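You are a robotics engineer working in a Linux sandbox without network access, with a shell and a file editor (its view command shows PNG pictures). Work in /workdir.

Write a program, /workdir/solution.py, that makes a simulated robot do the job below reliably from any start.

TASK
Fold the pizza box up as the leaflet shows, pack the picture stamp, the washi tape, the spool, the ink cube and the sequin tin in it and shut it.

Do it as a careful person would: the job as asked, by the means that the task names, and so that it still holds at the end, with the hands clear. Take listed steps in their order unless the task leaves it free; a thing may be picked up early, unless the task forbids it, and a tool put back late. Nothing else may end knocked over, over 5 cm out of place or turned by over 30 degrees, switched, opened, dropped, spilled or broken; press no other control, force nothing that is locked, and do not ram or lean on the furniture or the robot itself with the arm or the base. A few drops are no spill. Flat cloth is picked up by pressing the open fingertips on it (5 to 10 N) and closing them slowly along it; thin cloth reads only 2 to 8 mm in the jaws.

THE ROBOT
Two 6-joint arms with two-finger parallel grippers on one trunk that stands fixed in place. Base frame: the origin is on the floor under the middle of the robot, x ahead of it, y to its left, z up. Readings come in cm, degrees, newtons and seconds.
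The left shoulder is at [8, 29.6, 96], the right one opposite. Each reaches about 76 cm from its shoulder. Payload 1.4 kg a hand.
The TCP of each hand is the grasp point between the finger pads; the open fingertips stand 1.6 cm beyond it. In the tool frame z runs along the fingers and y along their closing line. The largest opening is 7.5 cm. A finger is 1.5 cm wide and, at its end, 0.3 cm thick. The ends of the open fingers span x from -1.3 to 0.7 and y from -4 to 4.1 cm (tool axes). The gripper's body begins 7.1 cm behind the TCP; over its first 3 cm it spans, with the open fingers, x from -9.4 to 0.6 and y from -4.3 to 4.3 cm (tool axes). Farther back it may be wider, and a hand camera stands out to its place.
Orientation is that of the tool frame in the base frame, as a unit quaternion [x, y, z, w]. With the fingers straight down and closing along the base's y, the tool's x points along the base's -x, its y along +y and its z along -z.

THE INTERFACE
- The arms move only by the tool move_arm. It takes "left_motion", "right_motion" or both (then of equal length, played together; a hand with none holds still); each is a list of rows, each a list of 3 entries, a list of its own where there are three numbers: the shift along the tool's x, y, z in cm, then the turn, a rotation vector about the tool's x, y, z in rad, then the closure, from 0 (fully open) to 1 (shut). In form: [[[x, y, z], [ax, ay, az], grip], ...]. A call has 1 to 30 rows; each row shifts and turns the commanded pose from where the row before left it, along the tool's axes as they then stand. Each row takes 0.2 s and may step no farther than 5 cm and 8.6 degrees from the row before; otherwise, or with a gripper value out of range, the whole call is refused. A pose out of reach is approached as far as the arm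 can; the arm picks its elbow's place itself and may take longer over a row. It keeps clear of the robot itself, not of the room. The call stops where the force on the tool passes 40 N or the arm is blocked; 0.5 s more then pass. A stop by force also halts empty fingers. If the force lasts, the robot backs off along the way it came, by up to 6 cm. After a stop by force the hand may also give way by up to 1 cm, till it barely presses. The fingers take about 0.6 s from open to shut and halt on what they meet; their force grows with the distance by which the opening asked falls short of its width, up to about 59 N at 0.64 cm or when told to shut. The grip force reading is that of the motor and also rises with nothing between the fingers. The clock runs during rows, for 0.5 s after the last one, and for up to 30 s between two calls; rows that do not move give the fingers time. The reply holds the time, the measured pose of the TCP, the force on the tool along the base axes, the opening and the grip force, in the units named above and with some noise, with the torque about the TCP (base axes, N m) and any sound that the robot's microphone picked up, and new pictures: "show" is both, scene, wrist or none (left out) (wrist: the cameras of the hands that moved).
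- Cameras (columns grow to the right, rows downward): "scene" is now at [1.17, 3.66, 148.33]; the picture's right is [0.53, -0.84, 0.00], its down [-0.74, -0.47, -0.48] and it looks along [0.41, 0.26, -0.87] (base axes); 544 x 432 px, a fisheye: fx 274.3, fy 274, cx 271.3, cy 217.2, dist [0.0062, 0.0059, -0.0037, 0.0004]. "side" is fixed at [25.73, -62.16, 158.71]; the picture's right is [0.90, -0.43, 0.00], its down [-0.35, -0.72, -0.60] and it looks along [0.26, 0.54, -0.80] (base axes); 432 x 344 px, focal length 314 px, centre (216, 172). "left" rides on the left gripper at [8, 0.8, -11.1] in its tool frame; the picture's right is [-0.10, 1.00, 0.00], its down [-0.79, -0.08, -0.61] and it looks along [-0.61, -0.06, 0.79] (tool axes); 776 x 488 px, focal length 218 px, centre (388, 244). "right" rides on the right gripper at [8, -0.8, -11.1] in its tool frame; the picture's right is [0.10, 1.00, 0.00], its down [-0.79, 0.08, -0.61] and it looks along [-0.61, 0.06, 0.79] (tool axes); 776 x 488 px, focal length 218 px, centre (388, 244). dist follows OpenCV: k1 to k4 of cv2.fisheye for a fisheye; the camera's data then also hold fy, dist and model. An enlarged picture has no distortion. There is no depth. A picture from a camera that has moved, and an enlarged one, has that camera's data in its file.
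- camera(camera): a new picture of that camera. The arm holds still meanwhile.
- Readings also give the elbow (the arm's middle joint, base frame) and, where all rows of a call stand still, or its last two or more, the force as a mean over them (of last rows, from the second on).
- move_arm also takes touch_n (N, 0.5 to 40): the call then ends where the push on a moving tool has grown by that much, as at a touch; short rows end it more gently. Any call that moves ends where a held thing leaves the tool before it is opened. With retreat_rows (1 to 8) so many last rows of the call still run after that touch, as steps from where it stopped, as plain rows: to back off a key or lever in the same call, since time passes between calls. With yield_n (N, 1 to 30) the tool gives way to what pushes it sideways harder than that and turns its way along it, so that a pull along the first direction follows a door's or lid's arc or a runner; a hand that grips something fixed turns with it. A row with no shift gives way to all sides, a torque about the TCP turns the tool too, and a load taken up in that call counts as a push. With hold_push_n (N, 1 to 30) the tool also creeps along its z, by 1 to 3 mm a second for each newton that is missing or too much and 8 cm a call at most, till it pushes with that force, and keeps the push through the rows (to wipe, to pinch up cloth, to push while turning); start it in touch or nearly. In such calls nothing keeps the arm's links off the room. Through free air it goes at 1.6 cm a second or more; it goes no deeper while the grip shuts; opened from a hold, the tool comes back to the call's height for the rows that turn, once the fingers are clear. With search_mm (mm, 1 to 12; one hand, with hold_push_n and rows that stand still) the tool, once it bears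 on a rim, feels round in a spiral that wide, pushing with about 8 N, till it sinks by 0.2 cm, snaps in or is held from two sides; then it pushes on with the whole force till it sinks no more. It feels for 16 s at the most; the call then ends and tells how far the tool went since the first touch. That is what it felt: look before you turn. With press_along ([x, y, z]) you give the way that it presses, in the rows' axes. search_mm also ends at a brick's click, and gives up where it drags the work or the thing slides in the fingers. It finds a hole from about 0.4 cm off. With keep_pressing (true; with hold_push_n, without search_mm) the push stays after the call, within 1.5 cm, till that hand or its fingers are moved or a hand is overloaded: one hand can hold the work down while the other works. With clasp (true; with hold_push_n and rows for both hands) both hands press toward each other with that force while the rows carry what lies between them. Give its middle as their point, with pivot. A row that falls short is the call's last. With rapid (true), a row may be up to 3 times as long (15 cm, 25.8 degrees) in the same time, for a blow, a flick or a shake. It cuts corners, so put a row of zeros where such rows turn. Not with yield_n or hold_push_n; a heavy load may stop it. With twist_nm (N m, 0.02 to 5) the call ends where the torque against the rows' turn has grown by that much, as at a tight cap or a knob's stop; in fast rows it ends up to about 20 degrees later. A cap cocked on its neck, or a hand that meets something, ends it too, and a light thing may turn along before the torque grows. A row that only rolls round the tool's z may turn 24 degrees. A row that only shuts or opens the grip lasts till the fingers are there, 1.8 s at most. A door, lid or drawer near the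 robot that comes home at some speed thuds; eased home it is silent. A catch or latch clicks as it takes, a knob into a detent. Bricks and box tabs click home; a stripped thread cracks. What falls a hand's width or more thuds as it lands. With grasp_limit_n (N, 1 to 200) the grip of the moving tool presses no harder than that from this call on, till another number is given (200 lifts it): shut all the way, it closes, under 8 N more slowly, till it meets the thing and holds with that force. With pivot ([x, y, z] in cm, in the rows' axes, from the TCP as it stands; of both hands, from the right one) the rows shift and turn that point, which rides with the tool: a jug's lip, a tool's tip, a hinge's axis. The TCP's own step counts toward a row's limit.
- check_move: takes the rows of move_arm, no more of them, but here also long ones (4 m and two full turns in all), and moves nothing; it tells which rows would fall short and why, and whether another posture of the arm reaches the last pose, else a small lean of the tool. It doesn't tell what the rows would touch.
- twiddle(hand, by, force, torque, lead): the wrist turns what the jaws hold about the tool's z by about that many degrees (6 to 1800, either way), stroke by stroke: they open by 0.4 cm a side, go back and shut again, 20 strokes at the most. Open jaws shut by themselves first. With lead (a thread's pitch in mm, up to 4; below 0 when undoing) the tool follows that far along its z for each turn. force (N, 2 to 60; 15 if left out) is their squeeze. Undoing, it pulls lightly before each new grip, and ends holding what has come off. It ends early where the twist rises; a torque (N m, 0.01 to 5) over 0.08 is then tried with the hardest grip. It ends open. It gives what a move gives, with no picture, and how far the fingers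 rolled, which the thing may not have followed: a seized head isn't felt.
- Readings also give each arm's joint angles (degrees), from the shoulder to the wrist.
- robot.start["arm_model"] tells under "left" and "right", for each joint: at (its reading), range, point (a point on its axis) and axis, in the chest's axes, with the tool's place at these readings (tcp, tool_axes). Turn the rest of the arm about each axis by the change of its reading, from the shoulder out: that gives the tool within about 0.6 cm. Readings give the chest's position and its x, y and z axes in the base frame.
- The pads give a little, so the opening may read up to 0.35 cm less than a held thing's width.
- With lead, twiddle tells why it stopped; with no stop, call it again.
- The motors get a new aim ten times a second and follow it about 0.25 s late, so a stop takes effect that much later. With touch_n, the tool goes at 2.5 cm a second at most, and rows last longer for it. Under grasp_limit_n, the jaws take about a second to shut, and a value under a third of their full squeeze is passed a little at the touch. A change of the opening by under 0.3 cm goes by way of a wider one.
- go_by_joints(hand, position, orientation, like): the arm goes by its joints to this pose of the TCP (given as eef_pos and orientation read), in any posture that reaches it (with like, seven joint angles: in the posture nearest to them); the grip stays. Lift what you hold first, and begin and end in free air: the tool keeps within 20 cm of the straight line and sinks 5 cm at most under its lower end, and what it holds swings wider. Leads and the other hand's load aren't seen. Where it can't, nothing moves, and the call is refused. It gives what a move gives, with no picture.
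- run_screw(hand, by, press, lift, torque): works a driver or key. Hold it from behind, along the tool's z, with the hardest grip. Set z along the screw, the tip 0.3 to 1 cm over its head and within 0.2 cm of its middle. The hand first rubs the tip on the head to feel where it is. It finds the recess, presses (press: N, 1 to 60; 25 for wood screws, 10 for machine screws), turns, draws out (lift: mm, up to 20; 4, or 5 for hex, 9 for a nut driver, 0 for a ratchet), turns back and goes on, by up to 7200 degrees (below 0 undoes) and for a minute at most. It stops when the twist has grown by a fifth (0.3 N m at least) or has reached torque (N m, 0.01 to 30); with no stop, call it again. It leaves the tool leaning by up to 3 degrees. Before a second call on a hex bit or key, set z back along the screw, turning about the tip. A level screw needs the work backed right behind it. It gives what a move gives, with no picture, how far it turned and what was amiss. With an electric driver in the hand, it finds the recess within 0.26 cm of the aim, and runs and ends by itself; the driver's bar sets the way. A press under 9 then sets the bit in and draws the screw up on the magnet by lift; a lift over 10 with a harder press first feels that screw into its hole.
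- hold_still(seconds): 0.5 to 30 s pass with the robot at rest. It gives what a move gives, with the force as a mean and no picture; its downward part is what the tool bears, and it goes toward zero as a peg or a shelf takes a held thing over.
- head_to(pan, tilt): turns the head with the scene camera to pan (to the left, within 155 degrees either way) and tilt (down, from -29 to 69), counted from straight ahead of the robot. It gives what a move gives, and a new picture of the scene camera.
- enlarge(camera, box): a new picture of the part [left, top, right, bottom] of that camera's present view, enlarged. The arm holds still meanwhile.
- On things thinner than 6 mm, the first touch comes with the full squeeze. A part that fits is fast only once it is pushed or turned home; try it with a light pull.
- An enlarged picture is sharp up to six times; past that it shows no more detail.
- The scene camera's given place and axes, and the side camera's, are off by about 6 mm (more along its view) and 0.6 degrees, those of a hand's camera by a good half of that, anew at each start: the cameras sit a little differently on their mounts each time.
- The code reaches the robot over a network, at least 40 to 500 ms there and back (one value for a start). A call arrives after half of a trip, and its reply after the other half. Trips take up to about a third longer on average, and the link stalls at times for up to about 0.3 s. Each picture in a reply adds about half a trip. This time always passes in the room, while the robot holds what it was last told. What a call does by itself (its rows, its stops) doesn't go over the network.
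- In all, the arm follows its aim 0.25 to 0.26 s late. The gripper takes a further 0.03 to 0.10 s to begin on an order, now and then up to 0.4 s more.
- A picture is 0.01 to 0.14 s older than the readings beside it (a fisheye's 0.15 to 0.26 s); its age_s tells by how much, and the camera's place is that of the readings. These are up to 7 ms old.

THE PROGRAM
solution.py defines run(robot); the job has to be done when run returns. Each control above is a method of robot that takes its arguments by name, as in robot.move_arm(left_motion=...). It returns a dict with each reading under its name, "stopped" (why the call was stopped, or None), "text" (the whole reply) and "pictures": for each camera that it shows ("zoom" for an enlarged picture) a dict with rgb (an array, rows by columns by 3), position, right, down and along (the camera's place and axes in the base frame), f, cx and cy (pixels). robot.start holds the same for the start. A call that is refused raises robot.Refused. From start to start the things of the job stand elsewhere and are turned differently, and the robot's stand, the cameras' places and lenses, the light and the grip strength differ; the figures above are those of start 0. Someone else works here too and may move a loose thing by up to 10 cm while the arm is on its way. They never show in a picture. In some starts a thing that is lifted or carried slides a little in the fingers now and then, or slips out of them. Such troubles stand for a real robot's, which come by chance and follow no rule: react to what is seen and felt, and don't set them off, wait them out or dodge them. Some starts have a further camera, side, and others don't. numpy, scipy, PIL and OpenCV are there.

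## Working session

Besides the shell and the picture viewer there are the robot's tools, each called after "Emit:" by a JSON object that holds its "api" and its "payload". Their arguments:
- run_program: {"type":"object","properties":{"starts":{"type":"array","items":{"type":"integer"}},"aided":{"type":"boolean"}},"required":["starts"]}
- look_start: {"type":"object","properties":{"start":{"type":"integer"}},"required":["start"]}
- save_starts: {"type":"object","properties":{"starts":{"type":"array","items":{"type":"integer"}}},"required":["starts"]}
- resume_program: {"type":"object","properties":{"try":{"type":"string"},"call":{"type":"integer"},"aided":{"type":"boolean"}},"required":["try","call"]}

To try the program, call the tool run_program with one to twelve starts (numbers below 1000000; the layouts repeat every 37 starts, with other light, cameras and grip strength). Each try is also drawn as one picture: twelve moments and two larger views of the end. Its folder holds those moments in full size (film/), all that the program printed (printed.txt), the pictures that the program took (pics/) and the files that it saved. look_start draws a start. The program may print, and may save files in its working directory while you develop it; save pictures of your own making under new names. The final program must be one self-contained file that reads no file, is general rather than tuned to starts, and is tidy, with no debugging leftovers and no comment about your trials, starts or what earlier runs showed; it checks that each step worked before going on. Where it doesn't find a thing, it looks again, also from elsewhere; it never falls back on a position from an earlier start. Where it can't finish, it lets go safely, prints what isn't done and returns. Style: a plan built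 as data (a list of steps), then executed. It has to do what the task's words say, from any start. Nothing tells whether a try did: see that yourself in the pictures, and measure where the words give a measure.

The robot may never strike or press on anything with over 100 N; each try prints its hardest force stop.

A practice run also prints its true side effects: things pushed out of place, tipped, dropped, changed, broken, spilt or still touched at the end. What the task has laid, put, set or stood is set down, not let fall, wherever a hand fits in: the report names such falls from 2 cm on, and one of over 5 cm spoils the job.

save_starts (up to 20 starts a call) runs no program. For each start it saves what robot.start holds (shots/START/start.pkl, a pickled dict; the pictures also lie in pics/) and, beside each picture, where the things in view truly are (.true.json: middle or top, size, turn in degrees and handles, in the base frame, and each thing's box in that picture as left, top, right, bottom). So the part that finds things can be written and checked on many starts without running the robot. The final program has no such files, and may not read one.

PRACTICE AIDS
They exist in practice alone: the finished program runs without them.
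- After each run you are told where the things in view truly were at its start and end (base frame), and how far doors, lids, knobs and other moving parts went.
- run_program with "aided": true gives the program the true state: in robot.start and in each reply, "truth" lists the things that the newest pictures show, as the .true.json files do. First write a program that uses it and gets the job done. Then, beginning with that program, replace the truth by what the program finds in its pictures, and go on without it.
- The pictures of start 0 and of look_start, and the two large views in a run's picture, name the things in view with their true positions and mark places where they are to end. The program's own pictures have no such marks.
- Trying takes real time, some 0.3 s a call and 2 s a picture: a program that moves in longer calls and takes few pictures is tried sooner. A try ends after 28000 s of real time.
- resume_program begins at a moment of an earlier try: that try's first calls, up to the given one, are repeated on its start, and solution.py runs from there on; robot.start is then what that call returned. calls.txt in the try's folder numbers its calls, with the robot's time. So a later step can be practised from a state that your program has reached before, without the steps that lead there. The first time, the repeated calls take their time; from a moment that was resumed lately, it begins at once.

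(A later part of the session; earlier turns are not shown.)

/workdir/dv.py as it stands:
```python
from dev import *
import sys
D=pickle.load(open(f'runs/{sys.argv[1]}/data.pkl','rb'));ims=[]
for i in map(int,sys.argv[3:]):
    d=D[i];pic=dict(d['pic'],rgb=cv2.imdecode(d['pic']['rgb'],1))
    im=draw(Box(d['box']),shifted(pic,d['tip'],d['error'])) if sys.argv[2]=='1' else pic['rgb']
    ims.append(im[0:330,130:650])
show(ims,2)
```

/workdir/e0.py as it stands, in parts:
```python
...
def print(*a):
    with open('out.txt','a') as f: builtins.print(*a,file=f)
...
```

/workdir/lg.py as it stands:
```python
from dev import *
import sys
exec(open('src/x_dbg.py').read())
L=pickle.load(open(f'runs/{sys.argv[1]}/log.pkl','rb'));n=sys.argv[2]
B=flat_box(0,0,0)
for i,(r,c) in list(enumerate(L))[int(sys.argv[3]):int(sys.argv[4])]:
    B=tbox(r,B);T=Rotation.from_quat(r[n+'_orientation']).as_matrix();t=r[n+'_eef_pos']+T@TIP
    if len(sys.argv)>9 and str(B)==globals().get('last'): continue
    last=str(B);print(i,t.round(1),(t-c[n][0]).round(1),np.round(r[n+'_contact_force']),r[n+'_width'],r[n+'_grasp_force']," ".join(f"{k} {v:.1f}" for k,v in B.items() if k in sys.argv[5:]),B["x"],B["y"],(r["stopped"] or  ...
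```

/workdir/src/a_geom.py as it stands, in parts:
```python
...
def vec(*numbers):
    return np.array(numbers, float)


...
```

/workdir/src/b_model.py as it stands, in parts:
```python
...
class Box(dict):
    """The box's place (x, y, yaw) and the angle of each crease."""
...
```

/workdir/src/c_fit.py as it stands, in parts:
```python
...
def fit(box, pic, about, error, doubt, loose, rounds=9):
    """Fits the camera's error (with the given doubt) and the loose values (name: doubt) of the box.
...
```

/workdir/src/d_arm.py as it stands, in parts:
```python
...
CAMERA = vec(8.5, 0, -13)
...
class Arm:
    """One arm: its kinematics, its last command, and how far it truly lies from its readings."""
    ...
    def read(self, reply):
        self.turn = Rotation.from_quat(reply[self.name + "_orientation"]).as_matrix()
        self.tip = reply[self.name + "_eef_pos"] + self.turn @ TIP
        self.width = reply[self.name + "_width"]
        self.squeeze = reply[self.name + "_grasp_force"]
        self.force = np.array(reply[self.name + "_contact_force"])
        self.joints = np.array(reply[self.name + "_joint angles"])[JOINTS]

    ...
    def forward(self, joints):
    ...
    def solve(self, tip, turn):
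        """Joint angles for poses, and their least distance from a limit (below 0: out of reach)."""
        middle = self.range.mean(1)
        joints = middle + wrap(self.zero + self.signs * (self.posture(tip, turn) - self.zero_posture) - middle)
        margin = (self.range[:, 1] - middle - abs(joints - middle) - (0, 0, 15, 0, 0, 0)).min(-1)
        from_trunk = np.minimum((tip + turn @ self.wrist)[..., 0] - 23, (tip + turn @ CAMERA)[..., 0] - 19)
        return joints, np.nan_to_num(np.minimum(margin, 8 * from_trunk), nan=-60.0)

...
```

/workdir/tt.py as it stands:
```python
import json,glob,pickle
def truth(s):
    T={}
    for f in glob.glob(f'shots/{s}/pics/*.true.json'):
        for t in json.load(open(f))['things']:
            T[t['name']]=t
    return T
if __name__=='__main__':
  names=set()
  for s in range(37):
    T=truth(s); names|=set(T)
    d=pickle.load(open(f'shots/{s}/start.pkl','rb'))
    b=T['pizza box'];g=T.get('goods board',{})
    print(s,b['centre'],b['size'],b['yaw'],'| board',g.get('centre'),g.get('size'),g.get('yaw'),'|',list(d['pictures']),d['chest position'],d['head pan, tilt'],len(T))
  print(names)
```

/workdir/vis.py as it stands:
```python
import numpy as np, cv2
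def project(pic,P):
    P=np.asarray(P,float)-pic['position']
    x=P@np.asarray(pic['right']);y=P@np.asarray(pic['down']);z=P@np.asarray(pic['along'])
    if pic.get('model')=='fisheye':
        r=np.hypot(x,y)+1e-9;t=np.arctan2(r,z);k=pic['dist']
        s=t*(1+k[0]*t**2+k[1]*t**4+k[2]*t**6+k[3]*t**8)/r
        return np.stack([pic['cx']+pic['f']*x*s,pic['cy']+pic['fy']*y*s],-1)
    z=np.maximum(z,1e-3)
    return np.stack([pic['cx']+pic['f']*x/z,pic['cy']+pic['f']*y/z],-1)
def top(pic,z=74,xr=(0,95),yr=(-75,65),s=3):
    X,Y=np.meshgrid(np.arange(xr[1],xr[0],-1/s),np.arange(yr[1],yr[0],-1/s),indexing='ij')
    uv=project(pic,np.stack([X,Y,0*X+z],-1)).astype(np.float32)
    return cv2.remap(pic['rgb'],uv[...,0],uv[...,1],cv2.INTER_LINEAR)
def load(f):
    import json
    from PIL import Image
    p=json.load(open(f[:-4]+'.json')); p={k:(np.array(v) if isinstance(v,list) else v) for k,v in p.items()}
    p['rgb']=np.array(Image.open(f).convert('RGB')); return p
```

Emit:
{"api": "run_program", "payload": {"starts": [8,14], "aided": true}}

```text
start 8: the program ran to its end; ended at 524 s after 238 calls; force stops 0; side effects: none; picture: runs/078_start8/film.png
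truly, at the start (base frame, cm): pizza box middle [39.3, -10.4, 74.1], turned 179.0 degrees; picture stamp middle [46.9, 28.5, 75.9], turned -79.0 degrees; pizza box inside top [39.3, -10.6, 74.3], turned 179.0 degrees; washi tape middle [56.1, 29.5, 75.7], turned -85.0 degrees; spool middle [52.2, 21.7, 76.3], turned -85.0 degrees; ink cube middle [42.6, 20.6, 75.8], turned -94.0 degrees; sequin tin middle [37.8, 27.6, 75.9], turned -85.0 degrees; pizza box right side middle [28.6, -10.2, 74.1], turned to -0.0 degrees (shut 90.0, open 0.0); pizza box right front ear middle [28.9, 1.1, 74.1], turned to -0.0 degrees (shut 90.0, open 0.0); pizza box front wall middle [39.6, 0.8, 74.1], turned to -0.0 degrees (shut 90.0, open 0.0); pizza box wall top middle [39.6, 3.7, 74.1], turned to -0.0 degrees (shut 90.0, open 0.0); pizza box right back ear middle [28.4, -21.4, 74.1], turned to 0.0 degrees (shut 90.0, open 0.0); pizza box inner wall middle [39.7, 6.6, 74.1], turned to -0.0 degrees (shut 90.0, open 0.0); pizza box back wall middle [39.1, -21.6, 74.1], turned to -0.0 degrees (shut 90.0, open 0.0); pizza box left side middle [50.0, -10.6, 74.1], turned to -0.0 degrees (shut 90.0, open 0.0); pizza box left front ear middle [50.3, 0.6, 74.1], turned to -0.0 degrees (shut 90.0, open 0.0)
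truly, at the end (base frame, cm): pizza box middle [34.1, -5.7, 74.2], turned -172.0 degrees; picture stamp middle [46.9, 28.5, 75.9], turned -79.0 degrees; pizza box inside top [34.1, -5.8, 74.3], turned -172.0 degrees; washi tape middle [56.1, 29.5, 75.7], turned -85.0 degrees; spool middle [52.2, 21.7, 76.3], turned -85.0 degrees; ink cube middle [42.6, 20.6, 75.8], turned -94.0 degrees; sequin tin middle [37.8, 27.6, 75.9], turned -85.0 degrees; pizza box lid flap middle [38.6, -37.5, 74.2], turned to 0.0 degrees (shut 90.0, open 0.0); pizza box right lid wing middle [27.6, -29.1, 74.2], turned to 0.1 degrees (shut 90.0, open 0.0); pizza box lid middle [37.1, -27.4, 74.1], turned to 0.0 degrees (shut 90.0, open 0.0); pizza box left lid wing middle [46.8, -26.3, 74.2], turned to 0.1 degrees (shut 90.0, open 0.0); goods board middle [47.2, 25.1, 74.4], turned -85.0 degrees; pizza box right back ear middle [29.9, -14.6, 76.8], turned to 91.2 degrees (shut 90.0, open 0.0); pizza box back wall middle [35.6, -16.8, 74.2], turned to -0.0 degrees (shut 90.0, open 0.0); pizza box left back ear middle [40.8, -13.0, 77.0], turned to 91.8 degrees (shut 90.0, open 0.0); pizza box inner wall middle [31.7, 11.1, 74.3], turned to 0.4 degrees (shut 90.0, open 0.0)
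truly, parts that move: pizza box right side turns from 90 (shut) to 0 (open) degrees: -0 at the start, -0 to 148.3 on the way, 88.4 at the end; pizza box right front ear turns from 90 (shut) to 0 (open) degrees: -0 at the start, -27.8 to -0 on the way, -12.4 at the end; pizza box front wall turns from 90 (shut) to 0 (open) degrees: -0 at the start, -4.1 to 0.8 on the way, 0.5 at the end; pizza box wall top turns from 90 (shut) to 0 (open) degrees: -0 at the start, -0.1 to 3 on the way, 0.5 at the end; pizza box right back ear turns from 90 (shut) to 0 (open) degrees: 0 at the start, -28.2 to 161.4 on the way, 91.2 at the end; pizza box inner wall turns from 90 (shut) to 0 (open) degrees: -0 at the start, -0.4 to 0.6 on the way, 0.4 at the end; pizza box back wall turns from 90 (shut) to 0 (open) degrees: -0 at the start, -1.2 to 0.9 on the way, -0 at the end; pizza box left side turns from 90 (shut) to 0 (open) degrees: -0 at the start, -0 to 161.3 on the way, 83.1 at the end

start 14: the program ran to its end; ended at 784 s after 346 calls; force stops 0; side effects: none; picture: runs/078_start14/film.png
truly, at the start (base frame, cm): pizza box middle [44.0, -9.5, 74.1], turned 153.0 degrees; picture stamp middle [36.2, 26.5, 75.9], turned -180.0 degrees; pizza box inside top [43.9, -9.7, 74.3], turned 153.0 degrees; washi tape middle [35.5, 17.3, 75.7], turned 174.0 degrees; spool middle [28.6, 22.7, 76.3], turned 174.0 degrees; ink cube middle [29.4, 32.2, 75.8], turned 165.0 degrees; sequin tin middle [37.1, 35.7, 75.9], turned 174.0 degrees; pizza box right side middle [34.4, -4.7, 74.1], turned to -0.0 degrees (shut 90.0, open 0.0); pizza box right back ear middle [29.4, -14.7, 74.1], turned to 0.0 degrees (shut 90.0, open 0.0); pizza box right front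 ear middle [39.4, 5.3, 74.1], turned to -0.0 degrees (shut 90.0, open 0.0); goods board middle [32.8, 26.8, 74.4], turned 174.0 degrees; pizza box back wall middle [38.9, -19.6, 74.1], turned to -0.0 degrees (shut 90.0, open 0.0); pizza box right lid wing middle [25.3, -25.1, 74.1], turned to 0.0 degrees (shut 90.0, open 0.0); pizza box front wall middle [49.0, 0.5, 74.1], turned to -0.0 degrees (shut 90.0, open 0.0); pizza box wall top middle [50.3, 3.1, 74.1], turned to -0.0 degrees (shut 90.0, open 0.0); pizza box lid middle [34.2, -29.1, 74.1], turned to 0.0 degrees (shut 90.0, open 0.0)
truly, at the end (base frame, cm): pizza box middle [39.9, -15.3, 74.1], turned -175.0 degrees; picture stamp middle [36.2, 26.5, 75.9], turned -180.0 degrees; pizza box inside top [40.0, -15.5, 74.3], turned -175.0 degrees; washi tape middle [35.5, 17.3, 75.7], turned 174.0 degrees; spool middle [28.6, 22.7, 76.3], turned 174.0 degrees; ink cube middle [29.4, 32.2, 75.8], turned 165.0 degrees; sequin tin middle [37.1, 35.7, 75.9], turned 174.0 degrees; pizza box right lid wing middle [32.3, -38.3, 74.2], turned to 0.2 degrees (shut 90.0, open 0.0); pizza box lid middle [41.9, -37.1, 74.1], turned to 0.0 degrees (shut 90.0, open 0.0); pizza box lid flap middle [42.9, -47.3, 74.2], turned to 0.0 degrees (shut 90.0, open 0.0); goods board middle [32.8, 26.8, 74.4], turned 174.0 degrees; pizza box right back ear middle [34.8, -24.0, 77.2], turned to 91.5 degrees (shut 90.0, open 0.0); pizza box back wall middle [41.0, -26.5, 74.1], turned to -0.0 degrees (shut 90.0, open 0.0); pizza box left lid wing middle [51.6, -36.6, 74.2], turned to 0.2 degrees (shut 90.0, open 0.0); pizza box left back ear middle [46.5, -22.9, 77.2], turned to 91.9 degrees (shut 90.0, open 0.0); pizza box right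 side middle [31.3, -16.1, 76.7], turned to 78.1 degrees (shut 90.0, open 0.0)
truly, parts that move: pizza box right side turns from 90 (shut) to 0 (open) degrees: -0 at the start, -0 to 151.5 on the way, 78.1 at the end; pizza box right back ear turns from 90 (shut) to 0 (open) degrees: 0 at the start, -41.2 to 162.4 on the way, 91.5 at the end; pizza box right front ear turns from 90 (shut) to 0 (open) degrees: -0 at the start, -40.8 to 137.6 on the way, 74.5 at the end; pizza box back wall turns from 90 (shut) to 0 (open) degrees: -0 at the start, -3.5 to 5.7 on the way, -0 at the end; pizza box right lid wing turns from 90 (shut) to 0 (open) degrees: 0 at the start, 0 to 0.2 on the way, 0.2 at the end; pizza box front wall turns from 90 (shut) to 0 (open) degrees: -0 at the start, -2.9 to 77.5 on the way, 33 at the end; pizza box wall top turns from 90 (shut) to 0 (open) degrees: -0 at the start, -0.2 to 28 on the way, 11.1 at the end; pizza box lid turns from 90 (shut) to 0 (open) degrees: 0 at the start, -0.2 to 5.8 on the way, 0 at the end
```

```bash
cd /workdir; for r in runs/078_*; do echo $r; cut -c1-120 $r/out.txt; done; cut -c1-100 simall.txt
```

```text
runs/078_start14
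room 28.0 [ 32.8  26.8 174.2]
mount right [-0.05  0.15  0.23]
 L0 c4/2 t5 r m1.0 x 44.0 y -9.5 yaw 153
 L1 c13/10 t25 r m1.0 Rside 13
 L2 c19/15 t37 r m1.0 Rside 24
 L3 c25/20 t49 r m0.9 x 44.6 y -10.0 Rside 34
 L4 c34/28 t71 r m1.0 Rside 70
 L6 c45/37 t92 r m0.9 x 43.4 yaw 155 Lside 12
 L7 c51/42 t104 r m0.9 Lside 23
 L8 c57/47 t116 r m0.9 Lside 34
 L9 c63/52 t128 r m0.9 Lside 50
 L10 c71/59 t148 r m0.9 y -9.5 Lside 80
done: stand the sides up
 L13 c89/74 t193 r m0.8 Rside 90 Rfear -20 Rbear -20
 L15 c98/81 t220 r m0.9 Lside 88 Lfear -13 Lbear -14
done: crease the sides
 L17 c106/87 t239 r m0.9 Lbear 77
 L18 c112/92 t256 r m0.9 Lbear 92
 L21 c125/102 t286 l m0.9 Rfear 78
shift left ('right side', 0, 1, 0, 0) [ 43. -10. 155.] [ 39. -10. 185.]
 L23 c135/110 t306 l m0.9 x 39.6 y -9.0 yaw -175
 L25 c145/118 t331 r m0.9 Rbear 76
 L26 c152/124 t349 r m0.9 Rbear 92
 L29 c165/134 t377 l m0.8 Lfear 76
done: turn the ears in
mount left None
mount left None
 L31 c181/146 t404 l m0.8 y -10.1 top 2
mount left None
mount left [-0.45  0.09  0.52]
 L33 c201/162 t441 l m0.8 y -11.5 top 4
 L34 c210/170 t461 l m0.8 y -13.7 inner 3 Lfear 78
 L36 c222/180 t483 l m0.8 y -15.2 inner 6
 L37 c228/185 t495 l m0.8 top 6
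done: lift the front edge
 L42 c249/201 t540 l m0.8 front 54 top 9 inner 9 Rfear 79
done: raise the front wall
  !! 206 stopped in row 3 (left hand): the held t []
  !! 208 stopped in row 3 (left hand): the held t []
  !! 210 stopped in row 2 (left hand): the held t []
  !! 212 stopped in row 3 (left hand): the held t []
  !! 213 stopped in row 1 (left hand): the held t []
 L44 c268/218 t585 l m0.6 front 90 top 12 Lfear 90
 L46 c282/230 t618 l m0.6 Rfear 77
 L48 c306/252 t680 l m0.6 Rfear 75
stopped, as the inner wall did not come right in 7 attempts; not done: roll the inner wall into its slots, stand the win
runs/078_start8
room 23.5 [ 47.3  25.  -84.8]
mount right [ 0.26 -0.08 -0.39]
 L0 c4/2 t6 r m1.0 x 39.3 y -10.4 yaw 179
 L1 c14/11 t25 r m1.0 x 40.3 Rside 12
 L2 c20/16 t38 r m1.0 Rside 14
 L3 c26/21 t49 r m1.0 Rside 25
 L4 c32/26 t60 r m1.0 Rside 36
 L5 c41/34 t82 r m0.9 Rside 70
 L7 c54/45 t104 r m1.0 Lside 5
 L8 c60/50 t116 r m1.0 Lside 18
 L9 c66/55 t127 r m1.0 Lside 30
 L10 c72/60 t139 r m1.0 x 39.4 Lside 38
 L11 c81/68 t161 r m0.8 x 38.5 Lside 68
done: stand the sides up
 L14 c99/83 t206 r m0.9 Rside 88 Rfear -13 Rbear -13
 L16 c115/97 t240 r m0.8 x 33.8 y -8.9 yaw 165 Lside 56 Lfear -6
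 L18 c131/111 t274 r m0.8 x 29.7 y -5.6 yaw 148
 L20 c144/122 t304 r m0.9 Lside 96 Lfear -42 Lbear -42
done: crease the sides
 L22 c152/128 t322 r m0.9 Lside 92 Lbear 78
shift right ('left side', 0, 1, 0, 0) [ 30.  -6. 149.] [ 34.  -6. 189.]
 L24 c165/139 t349 l m0.9 x 34.1 yaw -172
 L26 c175/147 t373 r m0.8 Lbear 92
 L28 c183/153 t393 r m0.8 Rbear 76
 L29 c189/158 t410 r m0.9 Rbear 91
stopped, as the left front ear did not come right in 5 attempts; not done: turn the ears in, lift the front edge, raise 
0 cpu 8 clock 303 bad 0 ||rc stopped, as the right front ear cannot be reached;
1 cpu 13 clock 752 bad 1 rc||||||rc||||
2 cpu 12 clock 750 bad 0 ||lc|||lc|||||
3 cpu 13 clock 768 bad 2 ||rc||||lc||||
4 cpu 13 clock 772 bad 1 ||rclc|||rc|||||
5 cpu 17 clock 808 bad 4 rc|rc|rclc||||lc||||
6 cpu 8 clock 293 bad 0 rc|| stopped, as the right front ear cannot be reached;
7 cpu 13 clock 810 bad 1 ||rcrc|||rc|||rc||
8 cpu 15 clock 762 bad 0 ||lclc|||lc|||||
9 cpu 8 clock 325 bad 1 ||rc stopped, as the right front ear cannot be reached;
10 cpu 8 clock 286 bad 0 rc|| stopped, as the right front ear cannot be reached;
11 cpu 13 clock 776 bad 0 ||rclc|||rc|||||
12 cpu 15 clock 764 bad 0 lc||lc|||lc|||||
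13 cpu 5 clock 280 bad 0 || stopped, as the right front ear cannot be reached;
14 cpu 11 clock 715 bad 3 ||lc||||||||
15 cpu 16 clock 797 bad 1 rc||rcrc|||rc|||||
16 cpu 13 clock 750 bad 0 ||rcrc||||lc||||
17 cpu 10 clock 292 bad 1 rprc|| stopped, as the right front ear cannot be reached;
18 cpu 11 clock 328 bad 0 rc||rc stopped, as the right front ear cannot be reached;
19 cpu 11 clock 733 bad 1 ||||||rc||rc||
20 cpu 7 clock 317 bad 0 || stopped, as the right front ear cannot be reached;
21 cpu 8 clock 316 bad 0 || stopped, as the right front ear cannot be reached;
22 cpu 9 clock 326 bad 0 rc||rc stopped, as the right front ear cannot be reached;
23 cpu 12 clock 747 bad 1 ||rc|||rc|||||
24 cpu 13 clock 763 bad 1 ||rcrc||||rc||||
25 cpu 14 clock 735 bad 3 rc||rclc||||||||
26 cpu 5 clock 279 bad 0 || stopped, as the right front ear cannot be reached;
27 cpu 10 clock 727 bad 1 ||||||||||
28 cpu 8 clock 336 bad 0 rc||rc stopped, as the right front ear cannot be reached;
29 cpu 11 clock 731 bad 0 ||lc||||lc||||
30 cpu 15 clock 783 bad 0 lc||rclc|||lc|||||
31 cpu 13 clock 735 bad 0 ||rc|||lc|||||
32 cpu 16 clock 782 bad 0 rc||rclc|||rc|||||
33 cpu 11 clock 734 bad 0 ||rc||||||||
34 cpu 6 clock 272 bad 0 || stopped, as the right front ear cannot be reached;
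35 cpu 7 clock 293 bad 0 rc|| stopped, as the right front ear cannot be reached;
36 cpu 17 clock 820 bad 2 lc||rcrc|||rc|rc||||
```

```bash
cd /workdir; python3 lg.py 078_start8 right 83 98 "left side" yaw | sed 's/  */ /g' | cut -c1-130; echo; python3 lg.py 078_start8 left 68 75 "left side" yaw | sed 's/  */ /g' | cut -c1-130;  python3 lg.py 078_start8 left 82 90 "left side" yaw | sed 's/  */ /g' | cut -c1-130; python3 dv.py 078_start8 1 13 15 16 17
```

```text
83 [ 45.6 -10.7 82.3] [ 0. 0.3 -0.1] [-4. -2. 1.] 7.48 0.1 yaw 180.0 left side 67.6 38.5 -10.8 
84 [ 47.5 -10.7 77.5] [-0.1 0.1 -0.2] [-1. 1. 1.] 3.51 0.1 yaw 180.0 left side 67.6 38.5 -10.8 
85 [ 44.7 -10.7 78.1] [2.2 0.2 0.2] [ 6. -0. 1.] 3.54 1.2 yaw 180.0 left side 87.8 38.4 -10.8 
86 [ 40. -11.4 75.5] [2.1 0.5 0.2] [ 2. -2. 4.] 3.54 1.8 yaw 166.0 left side 91.2 34.2 -9.1 
87 [ 39.9 -11.5 75.3] [2.1 0.5 0.1] [ 4. -1. 2.] 3.51 1.7 yaw 166.0 left side 91.2 34.1 -9.0 
88 [ 39.7 -11.5 75. ] [2.1 0.5 0.1] [ 5. -1. 3.] 3.51 1.7 yaw 165.0 left side 91.6 33.9 -9.0 
89 [ 39.6 -11.5 74.9] [2.1 0.4 0.1] [ 5. -1. 3.] 3.51 1.7 yaw 165.0 left side 91.7 33.9 -8.9 
90 [ 39.5 -11.5 74.7] [2.1 0.4 0.1] [ 4. -2. 3.] 3.51 1.7 yaw 165.0 left side 91.9 33.8 -8.9 
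91 [ 39.5 -11.5 74.6] [2.2 0.4 0.2] [ 5. -2. 4.] 3.54 1.7 yaw 165.0 left side 92.1 33.8 -8.9 
92 [ 39.5 -11.5 74.4] [2.3 0.4 0.2] [ 4. -1. 4.] 3.55 1.5 yaw 165.0 left side 92.3 33.8 -8.9 
93 [ 39.5 -11.6 74.2] [2.4 0.4 0.2] [ 4. -0. 6.] 3.53 1.5 yaw 165.0 left side 92.3 33.8 -8.9 
94 [ 39.5 -11.6 74.2] [2.3 0.4 0.2] [ 3. -2. 6.] 3.53 1.1 yaw 165.0 left side 92.3 33.8 -8.9 
95 [ 46. -10.9 78.5] [-0.2 -0.1 0. ] [-8. -2. 0.] 3.49 0.2 yaw 165.0 left side 55.3 33.8 -8.9 
96 [ 45.7 -10.8 82.3] [-0.1 0.1 -0.2] [ 4. 0. -0.] 7.49 0.1 yaw 165.0 left side 55.7 33.8 -8.9 
97 [ 40.6 -10.7 82.2] [-0.2 0.1 -0.2] [ 4. 1. -0.] 7.49 0.0 yaw 165.0 left side 55.8 33.8 -8.9 

68 [32.2 41.8 97.3] [ 0.2 -0.2 0.3] [ 1. -0. -0.] 7.52 0.0 yaw 180.0 left side 0.0 38.5 -10.8 
69 [42.5 4.8 81.2] [-0. -0.2 0.2] [-1. 0. 2.] 5.01 0.1 yaw 180.0 left side 67.6 38.5 -10.8 
70 [42.5 4.9 74.5] [-0.1 -0.1 0.1] [-1. 0. -0.] 5.01 0.0 yaw 180.0 left side 67.6 38.5 -10.8 
71 [42.4 5. 74.2] [-0.2 -0. -0.2] [ 3. -1. 14.] 5.0 0.1 yaw 180.0 left side 67.6 38.5 -10.8 
72 [42.4 5. 74.2] [-0. -0. -0.] [ 2. -2. 14.] 5.0 0.1 yaw 180.0 left side 67.6 38.5 -10.8 
73 [42.4 5. 74.2] [-0. -0. -0.] [ 2. -1. 15.] 5.0 0.0 yaw 180.0 left side 67.6 38.5 -10.8 
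74 [42.4 5. 74.2] [-0. -0. -0.] [ 2. -1. 14.] 5.0 0.0 yaw 180.0 left side 67.6 38.5 -10.8 
82 [42.4 5. 74.2] [-0. -0. 0.] [ 2. -1. 15.] 5.01 0.1 yaw 180.0 left side 67.6 38.5 -10.8 
83 [42.4 5. 74.2] [-0. -0. 0.] [ 1. -0. 15.] 5.01 0.1 yaw 180.0 left side 67.6 38.5 -10.8 
84 [42.4 5. 74.2] [-0. -0. 0.] [ 1. -0. 14.] 5.01 0.0 yaw 180.0 left side 67.6 38.5 -10.8 
85 [42.4 5. 74.2] [-0. 0. -0.] [ 0. -0. 15.] 5.01 0.1 yaw 180.0 left side 87.8 38.4 -10.8 
86 [42. 5.2 74.2] [-0.4 0.2 0. ] [-2. 1. 16.] 5.0 0.1 yaw 166.0 left side 91.2 34.2 -9.1 
87 [42. 5.2 74.2] [-0.4 0.2 0. ] [-1. 0. 13.] 5.0 0.1 yaw 166.0 left side 91.2 34.1 -9.0 
88 [42. 5.2 74.2] [-0.4 0.2 0. ] [-1. 1. 14.] 5.0 0.1 yaw 165.0 left side 91.6 33.9 -9.0 
89 [42. 5.2 74.2] [-0.4 0.2 0. ] [-2. 1. 14.] 5.0 0.1 yaw 165.0 left side 91.7 33.9 -8.9 
```

View /workdir/pics/m.png

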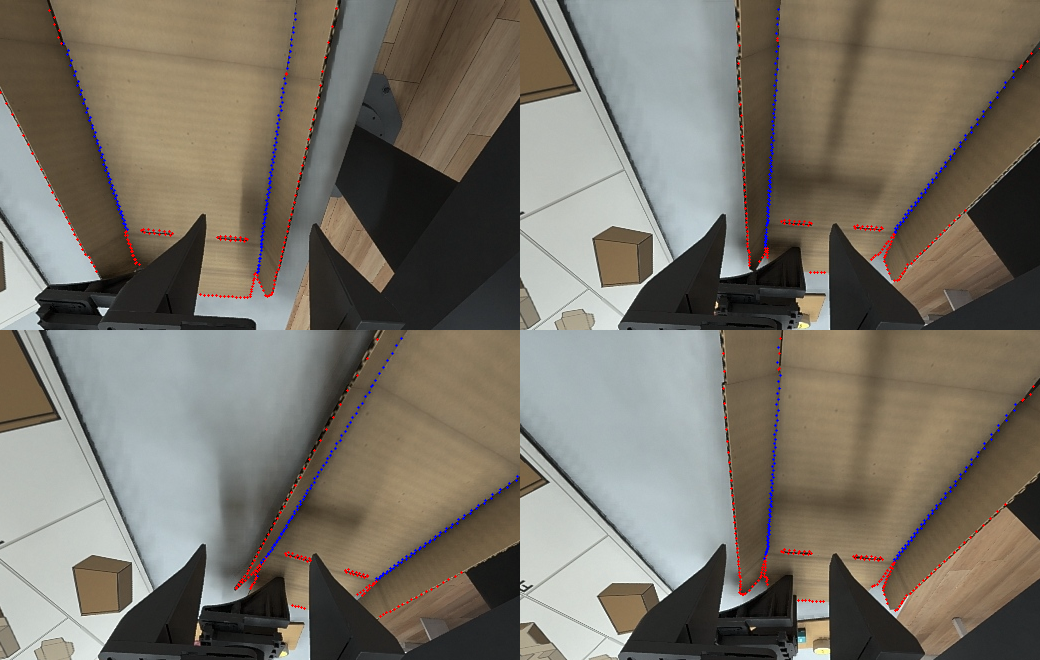

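```bash
cd /workdir && python3 lg.py 078_start14 left 137 163 front top inner yaw | sed 's/  */ /g' | cut -c1-130; echo; python3 lg.py 078_start14 left 201 220 front top inner "left front ear" "right front ear" | sed 's/  */ /g;s/left front ear/Le/;s/right front ear/Re/' | cut -c1-140;  python3 dv.py 078_start14 1 30 31 43 44
```

```text
137 [37.4 6.2 79.5] [-0. -0.1 0.2] [-0. 1. 2.] 7.48 0.1 yaw -175.0 front 0.8 top 0.0 inner 0.2 39.6 -9.0 
138 [37.6 6.2 79.4] [-0. -0. 0.1] [-2. 3. 1.] 7.48 0.1 yaw -175.0 front 0.8 top 0.0 inner 0.2 39.6 -9.0 
139 [37.6 6.1 76.9] [-0. -0. 0.1] [ 3. -2. -1.] 7.48 0.1 yaw -175.0 front 0.8 top 0.0 inner 0.2 39.6 -9.0 
140 [37.7 4.4 75.5] [-0.1 -0. -0. ] [-2. 2. 1.] 7.48 0.0 yaw -175.0 front 0.7 top 0.0 inner 0.2 39.7 -10.0 
141 [36.7 5.6 74.3] [ 1.3 -1.9 1.4] [-2. 1. 25.] 7.47 0.0 yaw -175.0 front -0.0 top 0.8 inner 0.2 39.7 -10.0 
142 [36.6 5.4 74.2] [ 1.2 -2.1 1.3] [-0. 0. 23.] 6.32 14.2 yaw -175.0 front -0.0 top 1.0 inner 0.1 39.7 -9.9 
143 [36.7 4.4 75.3] [-0.5 1.5 1.2] [-2. 4. 12.] 4.4 0.1 yaw -175.0 front -0.1 top 1.8 inner -1.1 39.6 -10.0 
144 [37.7 5.1 76.3] [-0. 0. -0.] [ 4. -3. -1.] 7.48 0.1 yaw -175.0 front -0.0 top 2.0 inner -1.1 39.7 -10.1 
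145 [37.5 6. 79.4] [-0.1 -0.1 0.1] [ 3. -3. -1.] 7.48 0.1 yaw -175.0 front -0.0 top 2.0 inner -1.1 39.7 -10.1 
146 [37.7 5.1 79.6] [-0. 0. 0.2] [-3. 4. 0.] 7.48 0.2 yaw -175.0 front -0.0 top 2.0 inner -1.1 39.7 -10.1 
147 [37.8 5.1 77. ] [-0. 0. 0.1] [ 4. -4. -3.] 7.48 0.0 yaw -175.0 front -0.0 top 2.0 inner -1.1 39.7 -10.1 
148 [37.9 3.3 75.6] [-0.1 -0.1 0. ] [-2. 3. 0.] 7.48 0.1 yaw -175.0 front -0.1 top 1.2 inner -1.2 39.7 -10.3 
149 [37.4 3.9 74.4] [ 1.8 -2.5 1.5] [-1. -5. 27.] 7.44 0.0 yaw -175.0 front -0.1 top 1.2 inner -1.2 39.7 -10.3 
150 [37.3 4.9 74.3] [ 1.7 -1.5 1.5] [-0. -0. 26.] 4.47 5.5 yaw -175.0 front -0.1 top 0.9 inner -0.8 39.7 -10.3 
151 [37.3 3.8 75.2] [-0.1 2.2 1.7] [ 0. 4. 17.] 4.31 0.0 yaw -175.0 front -0.1 top 2.0 inner -0.8 39.7 -10.3 
152 [37.7 4.9 76.3] [-0.1 0.1 -0.1] [ 5. -4. -2.] 7.51 0.1 yaw -175.0 front -0.0 top 2.1 inner -0.8 39.7 -10.3 
153 [37.7 5.2 79.3] [-0. 0.2 -0. ] [ 2. -3. -1.] 7.51 0.0 yaw -175.0 front -0.0 top 2.1 inner -0.8 39.7 -10.3 
154 [37.8 5. 79.4] [0. 0.1 0.1] [-1. 2. -0.] 7.51 0.1 yaw -175.0 front -0.0 top 2.1 inner -0.8 39.7 -10.3 
155 [37.6 4.7 76.7] [-0.1 -0.1 -0.2] [ 3. -2. -0.] 7.51 0.1 yaw -175.0 front -0.0 top 2.1 inner -0.8 39.7 -10.3 
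156 [37.8 3.1 75.5] [-0.1 0. -0. ] [-2. 3. 1.] 7.51 0.0 yaw -175.0 front -0.0 top 2.1 inner -0.8 39.8 -11.3 
157 [37. 4.2 74.2] [ 1.4 -2.1 1.3] [-1. 0. 28.] 7.5 0.1 yaw -175.0 front -0.1 top 2.1 inner -0.8 39.8 -11.3 
158 [36.9 4.1 74.2] [ 1.3 -2.2 1.3] [-1. 2. 27.] 6.79 14.2 yaw -175.0 front -0.1 top 2.3 inner -0.6 39.8 -11.1 
159 [37.1 2.9 75.3] [-0.3 1.2 1.2] [ 3. -2. 12.] 4.36 0.0 yaw -175.0 front -0.1 top 3.5 inner -0.4 39.8 -11.2 
160 [37.9 3.4 76.4] [-0. -0.1 0.1] [ 4. -4. -2.] 7.46 0.1 yaw -175.0 front -0.0 top 3.6 inner -0.4 39.7 -11.5 
161 [37.7 4.8 79.4] [-0.1 0.1 -0. ] [ 2. -1. -0.] 7.46 0.0 yaw -175.0 front -0.0 top 3.6 inner -0.4 39.7 -11.5 
162 [38.2 3.9 79.1] [-0. 0.1 0.1] [-4. 3. 1.] 7.46 0.1 yaw -175.0 front -0.0 top 3.6 inner -0.4 39.7 -11.5 

201 [38.6 -7.7 89. ] [-0.2 -0.2 0.1] [-5. 6. -2.] 7.49 0.1 front 0.0 top 9.0 inner 9.0 Re 79.3 Le 0.0 40.0 -15.2 
202 [38.1 0.2 81.2] [-0.1 0.1 0.2] [-1. 0. 1.] 5.18 0.1 front 42.5 top 9.0 inner 9.0 Re 79.3 Le 0.0 40.0 -15.2 
203 [38.6 -6.5 82. ] [-0.1 0.4 -0.1] [-2. 5. 1.] 5.2 0.2 front 54.1 top 9.5 inner 9.3 Re 81.7 Le 80.8 40.0 -15.2 
204 [38.4 -6.1 76.2] [-0.5 3. 0.6] [-3. 11. 13.] 3.5 4.0 front 50.4 top 24.3 inner 21.8 Re 80.2 Le 79.1 40.0 -15.2 
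205 [38.5 -5.5 76.5] [-0.5 3.5 1. ] [-5. 9. 4.] 3.17 0.7 front 53.5 top 21.1 inner 17.6 Re 81.1 Le 80.0 40.0 -15.2 stopped in row 3 (
206 [38.5 -5.8 76.1] [-0.5 3.3 0.6] [ 1. 3. 18.] 3.0 6.6 front 49.3 top 26.5 inner 19.6 Re 79.7 Le 78.5 40.0 -15.2 
207 [38.6 -5.7 76.7] [-0.3 3.1 1.3] [-5. 8. 4.] 2.45 1.0 front 56.7 top 20.7 inner 15.6 Re 81.7 Le 80.7 40.0 -15.2 stopped in row 3 (
208 [38.4 -5.9 76.2] [-0.5 2.9 0.7] [-2. 14. 17.] 2.75 6.2 front 51.4 top 28.0 inner 14.7 Re 80.3 Le 79.3 40.0 -15.2 
209 [38.6 -6. 77. ] [-0.3 2.6 1.6] [ 4. -2. 3.] 2.04 0.7 front 61.5 top 18.7 inner 11.9 Re 82.7 Le 81.9 40.0 -15.2 stopped in row 2 (
210 [38.4 -6. 76.4] [-0.5 2.6 1. ] [-3. 8. 26.] 2.12 11.3 front 57.5 top 25.9 inner 10.3 Re 81.6 Le 80.6 40.0 -15.2 
211 [38.6 -6.1 77.1] [-0.3 2.2 1.6] [ 4. -1. 3.] 1.93 0.4 front 62.6 top 17.8 inner 11.9 Re 83.0 Le 82.2 40.0 -15.2 stopped in row 3 (
212 [38.6 -6.2 77.4] [-0.3 2.2 1.9] [-6. 10. 1.] 1.94 0.1 front 64.3 top 16.5 inner 9.5 Re 83.4 Le 82.7 40.0 -15.2 stopped in row 1 (
213 [38.5 -6.8 77. ] [-0.4 1.6 1.5] [ 1. 8. 25.] 1.67 7.1 front 68.8 top 15.2 inner 5.9 Re 84.6 Le 84.0 40.0 -15.2 
214 [38.5 -6.4 76.9] [-0.4 1.8 1.4] [-2. 5. 29.] 1.36 16.9 front 66.6 top 20.7 inner 3.6 Re 84.0 Le 83.3 40.0 -15.3 
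215 [38.5 -6.4 76.9] [-0.4 1.8 1.4] [-0. 6. 28.] 1.35 16.4 front 66.7 top 20.7 inner 3.5 Re 84.0 Le 83.3 40.0 -15.3 
216 [38.9 -7.7 81.9] [ 0. 0.4 -0.4] [-1. -0. -2.] 2.18 0.3 front 61.4 top 13.4 inner 8.7 Re 82.5 Le 81.7 40.0 -15.5 
217 [38.9 -7.7 88.4] [ 0. 0.1 -0.4] [ 4. -5. 2.] 7.47 0.1 front 61.4 top 12.2 inner 8.7 Re 78.8 Le 81.7 40.0 -15.3 
219 [37.4 -5.5 82.9] [-0.1 -0.2 0. ] [1. 0. 1.] 5.18 0.1 front 41.9 top 12.2 inner 8.7 Re 78.8 Le 77.6 40.0 -15.3 
```

View /workdir/pics/m.png

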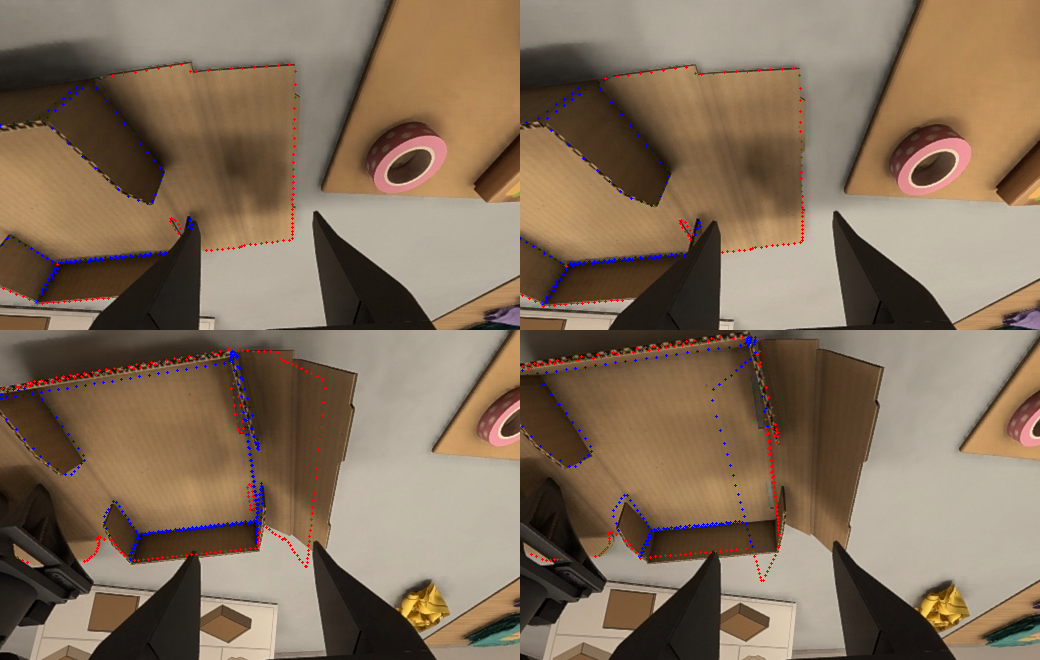

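```bash
cd /workdir && cat > t3.py <<'E'
from dev import *
for run in ('078_start8','078_start14','036_start0','069_start8'):
    D=pickle.load(open(f'runs/{run}/data.pkl','rb'));S=pickle.load(open('shots/8/start.pkl','rb'))
    for n in ('left','right'):
        a=Arm(n,S);E=[];J=[];J2=[]
        for i,d in enumerate(D):
            if d['arm']!=n or 'pizza box' not in [t['name'] for t in d['truth']]: continue
            if run=='078_start14' and (n=='left' and i<33 or i>42): continue
            pic=dict(d['pic'],rgb=cv2.imdecode(d['pic']['rgb'],1))
            _,e,m,_=fit(Box(d['box']),pic,d['tip'],d['error'],[.5,.5,.5,2,2,2],{})
            if m.get('all',0)<.7: continue
            tip,turn,p,ax=a.forward(d['joints'])
            E.append(e);J.append(np.r_[np.cross(ax,tip-p).T*np.pi/180,ax.T]);J2.append(np.r_[np.c_[turn,np.cross(turn.T,-turn@CAMERA).T*np.pi/180],np.c_[0*turn,turn]])
        if len(E)<5: continue
        E=np.array(E);J=np.array(J);J2=np.array(J2);w=vec(4,4,4,1,1,1)
        print(run,n,len(E),'mean',E.mean(0),'\n   std const',E.std(0))
        for A,t in ((J,'joints'),(np.concatenate([J,J2],2),'j+mount')):
            M=(A*w[:,None]).reshape(-1,A.shape[2]);q=np.linalg.solve(M.T@M+np.diag(([.05]*6+[2]*6)[:A.shape[2]]),M.T@(E*w).ravel())
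            print('   std',t,np.sqrt(((E-A@q)**2).mean(0)),q)
E
python3 t3.py
```

```text
078_start8 left 12 mean [ 0.14 -0.2  -0.09 -2.27 -1.36  2.31] 
   std const [0.13 0.24 0.09 0.27 0.39 0.28]
   std joints [0.2  0.31 0.07 0.29 0.36 0.38] [-0.54 -1.87  3.07 -3.5  -1.14  1.47]
   std j+mount [0.1  0.15 0.07 0.3  0.36 0.28] [-0.04 -1.95  2.83 -3.03 -1.09  2.05 -0.03  0.48  0.2   0.1  -0.15 -0.16]
078_start8 right 29 mean [ 0.17 -0.01  0.01 -1.6  -2.03  0.74] 
   std const [0.11 0.11 0.13 0.5  0.41 0.35]
   std joints [0.09 0.15 0.11 0.35 0.42 0.23] [ 1.   -0.52  0.71 -1.08  2.36  0.17]
   std j+mount [0.08 0.12 0.1  0.33 0.4  0.23] [ 1.14 -0.24  0.47 -1.14  2.48  0.27  0.17  0.04 -0.08 -0.04 -0.13 -0.  ]
078_start14 left 9 mean [ 0.23  0.99 -0.82  2.71  1.19 -2.  ] 
   std const [0.17 0.2  0.18 0.78 0.17 0.2 ]
   std joints [0.09 0.16 0.15 0.16 0.64 0.39] [-0.87  1.86 -1.68  2.29  0.24 -3.13]
   std j+mount [0.08 0.15 0.13 0.16 0.58 0.38] [-0.71  1.26  0.12  1.27  0.24 -2.84 -0.55 -0.34 -0.07  0.08 -0.08  0.15]
078_start14 right 24 mean [-0.03 -0.14 -0.16  0.84  0.59  0.61] 
   std const [0.08 0.16 0.15 0.45 0.35 0.37]
   std joints [0.09 0.13 0.13 0.29 0.35 0.36] [-0.61  0.28 -0.06  0.17 -1.17 -1.09]
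   std j+mount [0.09 0.1  0.13 0.29 0.32 0.36] [-0.62  0.31 -0.25  0.19 -1.08 -1.09  0.1   0.06  0.03 -0.11  0.09 -0.04]
036_start0 right 51 mean [-0.03  0.07 -0.06  1.22 -1.26  1.77] 
   std const [0.16 0.16 0.18 0.44 0.57 0.53]
   std joints [0.23 0.16 0.11 0.31 0.6  0.47] [-0.26 -1.13  2.12 -2.1  -1.27 -1.84]
   std j+mount [0.18 0.13 0.12 0.32 0.5  0.46] [-0.37 -0.76  1.62 -1.93 -0.94 -1.95  0.17  0.17 -0.04 -0.34 -0.3  -0.09]
069_start8 right 10 mean [ 0.1  -0.04 -0.14 -1.29 -1.97  0.98] 
   std const [0.21 0.15 0.12 0.82 0.68 0.39]
   std joints [0.2  0.16 0.15 0.57 0.36 0.38] [ 0.93 -1.24  1.75 -2.23  1.64  0.02]
   std j+mount [0.19 0.15 0.12 0.54 0.19 0.37] [ 0.55 -0.45  1.79 -2.94  1.23 -0.34  0.11  0.2  -0.36  0.52 -0.12 -0.05]
```

```bash
cd /workdir && cat > t4.py <<'E'
from dev import *
import sys
exec(open('src/x_dbg.py').read())
def rows(run,n,a,b):
    L=pickle.load(open(f'runs/{run}/log.pkl','rb'));arm=Arm(n,pickle.load(open('shots/8/start.pkl','rb')))
    print(run,n)
    for i,(r,c) in list(enumerate(L))[a:b]:
        arm.read(r);q=arm.solve(*c[n][:2])[0]
        print(i,arm.tip.round(1),'dq',(arm.joints-q).round(1),arm.force.round(0),np.round(r[n+'_moment'],1),arm.width,arm.squeeze)
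rows('078_start14','right',3,8);rows('078_start8','right',3,9);rows('078_start8','right',37,43);rows('078_start14','left',140,144);rows('078_start14','left',60,63)
E
python3 t4.py | sed 's/  */ /g'; python3 - <<'E'
import pickle
D=pickle.load(open('/workdir/runs/078_start14/data.pkl','rb'))
for i,d in enumerate(D[:36]):
    if d['arm']=='left': print(i,d['call'],d['tip'].round(0),d['error'].round(1),d['joints'].round(0))
E
```

```text
078_start14 right
3 [34.9 -4.7 76.1] dq [ 0. -0. -0.3 0.4 -0.3 -0.2] [-0. -0. 3.] [-0.1 0.1 0. ] 7.51 0.0
4 [35.8 -5.5 74.7] dq [ 0.1 -0.1 -0.1 1.1 -1.5 0.6] [-4. -2. 3.] [ 0.1 0.1 -0. ] 7.51 0.1
5 [35.1 -5.4 73.8] dq [-0. -1.8 -0.5 2.5 4. -0.3] [ 1. -1. 30.] [ 0. -0.3 -0.1] 7.47 0.0
6 [35. -5.4 73.9] dq [ 0.2 -1.9 -0.3 2.5 4.2 -0.1] [ 2. 2. 30.] [-0.1 -0.3 -0.1] 6.97 14.0
7 [36.1 -5.8 75.2] dq [-0.2 -1.3 -0.4 5.8 -1.9 1.7] [ 4. 1. 22.] [-0.2 -0.3 0. ] 4.51 0.0
078_start8 right
3 [ 28.9 -10.1 75.5] dq [-0.1 0.3 -0.3 0. -0.4 -0.4] [-1. -3. 3.] [-0. 0.1 -0. ] 7.53 0.0
4 [ 29.4 -10.4 74.2] dq [ 0.1 -0.1 0.1 2. -2.1 0.5] [-5. -3. 5.] [ 0.1 0.2 -0. ] 7.53 0.0
5 [ 29.8 -10.5 74.2] dq [ 0.1 -0.2 0.2 2.2 -2.2 0.5] [-4. -1. 5.] [ 0. 0.3 -0.1] 7.53 0.0
6 [ 29. -10.6 73.4] dq [-0.2 -1.2 -1. 1.4 4.8 -0.8] [ 3. -2. 29.] [ 0.2 -0. -0. ] 7.43 0.1
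7 [ 28.9 -10.8 73.4] dq [-0.1 -1.2 -0.9 1.6 5. -0.3] [-1. 0. 29.] [ 0.2 -1. 0.1] 6.84 14.3
8 [ 29. -10.3 75.6] dq [ 0.3 -1.5 0.2 8.3 -1. 2.8] [ 3. 2. 19.] [-0.1 -0.5 0. ] 4.7 5.2
078_start8 right
37 [ 50.4 -11. 74.6] dq [-0.2 0.3 -0.9 -1.8 0.8 -0.6] [8. 1. 4.] [ 0. -0.2 -0. ] 7.52 0.1
38 [ 50.1 -11. 74.5] dq [-0.3 0.2 -1. -2.7 1.3 -0.8] [10. 0. 2.] [-0. -0.2 -0. ] 7.52 0.0
39 [ 49.5 -10.9 74.5] dq [-0.2 0. -0.5 -2.8 1.2 -0.9] [7. 2. 3.] [-0.1 -0.2 0. ] 7.52 0.0
40 [ 49.6 -11.4 73.7] dq [ 0.1 -1.8 -0.9 2.7 -0.8 0.4] [-1. 2. 29.] [-0.2 -0.3 0. ] 7.44 0.0
41 [ 49.8 -11.4 73.7] dq [-0. -1.8 -0.8 2.3 -1.3 0.5] [-0. 0. 28.] [-0.2 0.7 0.2] 6.93 15.4
42 [ 48.3 -11.4 74.3] dq [ 0.1 -1.7 -0.5 -5.7 1.7 -1.4] [-4. -0. 25.] [-0.1 0.4 0. ] 4.56 0.1
078_start14 left
140 [37.7 4.4 75.5] dq [ 0.1 0.4 -0.6 0.8 0. -0.5] [-2. 2. 1.] [-0. 0. -0.] 7.48 0.0
141 [36.7 5.6 74.3] dq [-0.2 -1.7 -0.9 -1.8 -2.6 0.1] [-2. 1. 25.] [-0.8 0.1 0. ] 7.47 0.0
142 [36.6 5.4 74.2] dq [-0.1 -1.5 -1. -2. -2.9 0.5] [-0. 0. 23.] [-0.6 0.1 0. ] 6.32 14.2
143 [36.7 4.4 75.3] dq [ 0.2 -0.6 -0.5 4.3 2.2 -1.5] [-2. 4. 12.] [-0.1 0. 0. ] 4.4 0.1
078_start14 left
60 [46.3 6.2 80.9] dq [ 0. 0.5 -0.9 0. -0.3 0. ] [-7. 3. -0.] [-0. -0.1 0. ] 4.98 0.0
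61 [45.4 5.9 75.3] dq [ 0. -0.3 0.2 0. -0.2 0. ] [-0. 0. 1.] [-0. 0. -0.] 4.98 0.0
62 [45.3 5.9 74.2] dq [ 0.1 0.7 0.7 -1.4 -0.1 0.1] [ 1. -2. 14.] [ 0.1 0.1 -0. ] 4.98 0.0
11 61 [46.  6. 81.] [ 0.7  0.5 -0.7  1.3  2.2 -2.2] [30. 64. 41. 74. 90.  5.]
20 97 [39.  3. 82.] [ 0.1  1.1 -0.8  2.4  2.7 -1.7] [ 33.  35.  93.  50.  90. 104.]
21 102 [44. -1. 83.] [ 0.6  0.9 -0.9  1.8  1.8 -2.2] [37. 63. 38. 75. 90. 27.]
22 105 [35. -7. 83.] [ 0.8  0.5 -1.3  2.   1.8 -2.2] [ 56.  54.  57.  67.  90. -56.]
23 110 [41.  6. 83.] [ 0.7  0.6 -0.9  1.4  2.2 -1.4] [34. 46. 72. 60. 90. -3.]
28 129 [47.  4. 82.] [ 0.4  0.3 -0.9  1.2  1.9 -1.5] [ 37.  59.  48.  70.  90. -51.]
29 134 [42.  0. 83.] [ 0.7  0.9 -0.9  2.   2.2 -1.6] [37. 58. 47. 72. 90. 29.]
30 138 [37.  6. 80.] [ 0.6  1.  -0.9  2.5  1.6 -1.9] [ 38.  30. 106.  30. 100.  42.]
31 146 [38.  6. 79.] [ 0.5  1.1 -0.9  2.6  1.7 -1.9] [ 37.  31. 105.  31. 100.  43.]
32 154 [38.  5. 79.] [ 0.5  1.1 -0.9  2.7  1.6 -2. ] [ 38.  32. 103.  32. 100.  44.]
33 162 [38.  5. 79.] [ 0.   0.9 -0.6  2.6  1.5 -2.3] [ 38.  32. 103.  32. 100.  44.]
34 170 [38.  4. 79.] [ 0.   0.9 -0.7  2.7  1.4 -2.1] [ 40.  35.  99.  33. 100.  46.]
35 171 [40.  1. 79.] [ 0.1  1.1 -0.7  3.3  1.6 -1.8] [ 45.  33. 104.  22. 110.  48.]
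```

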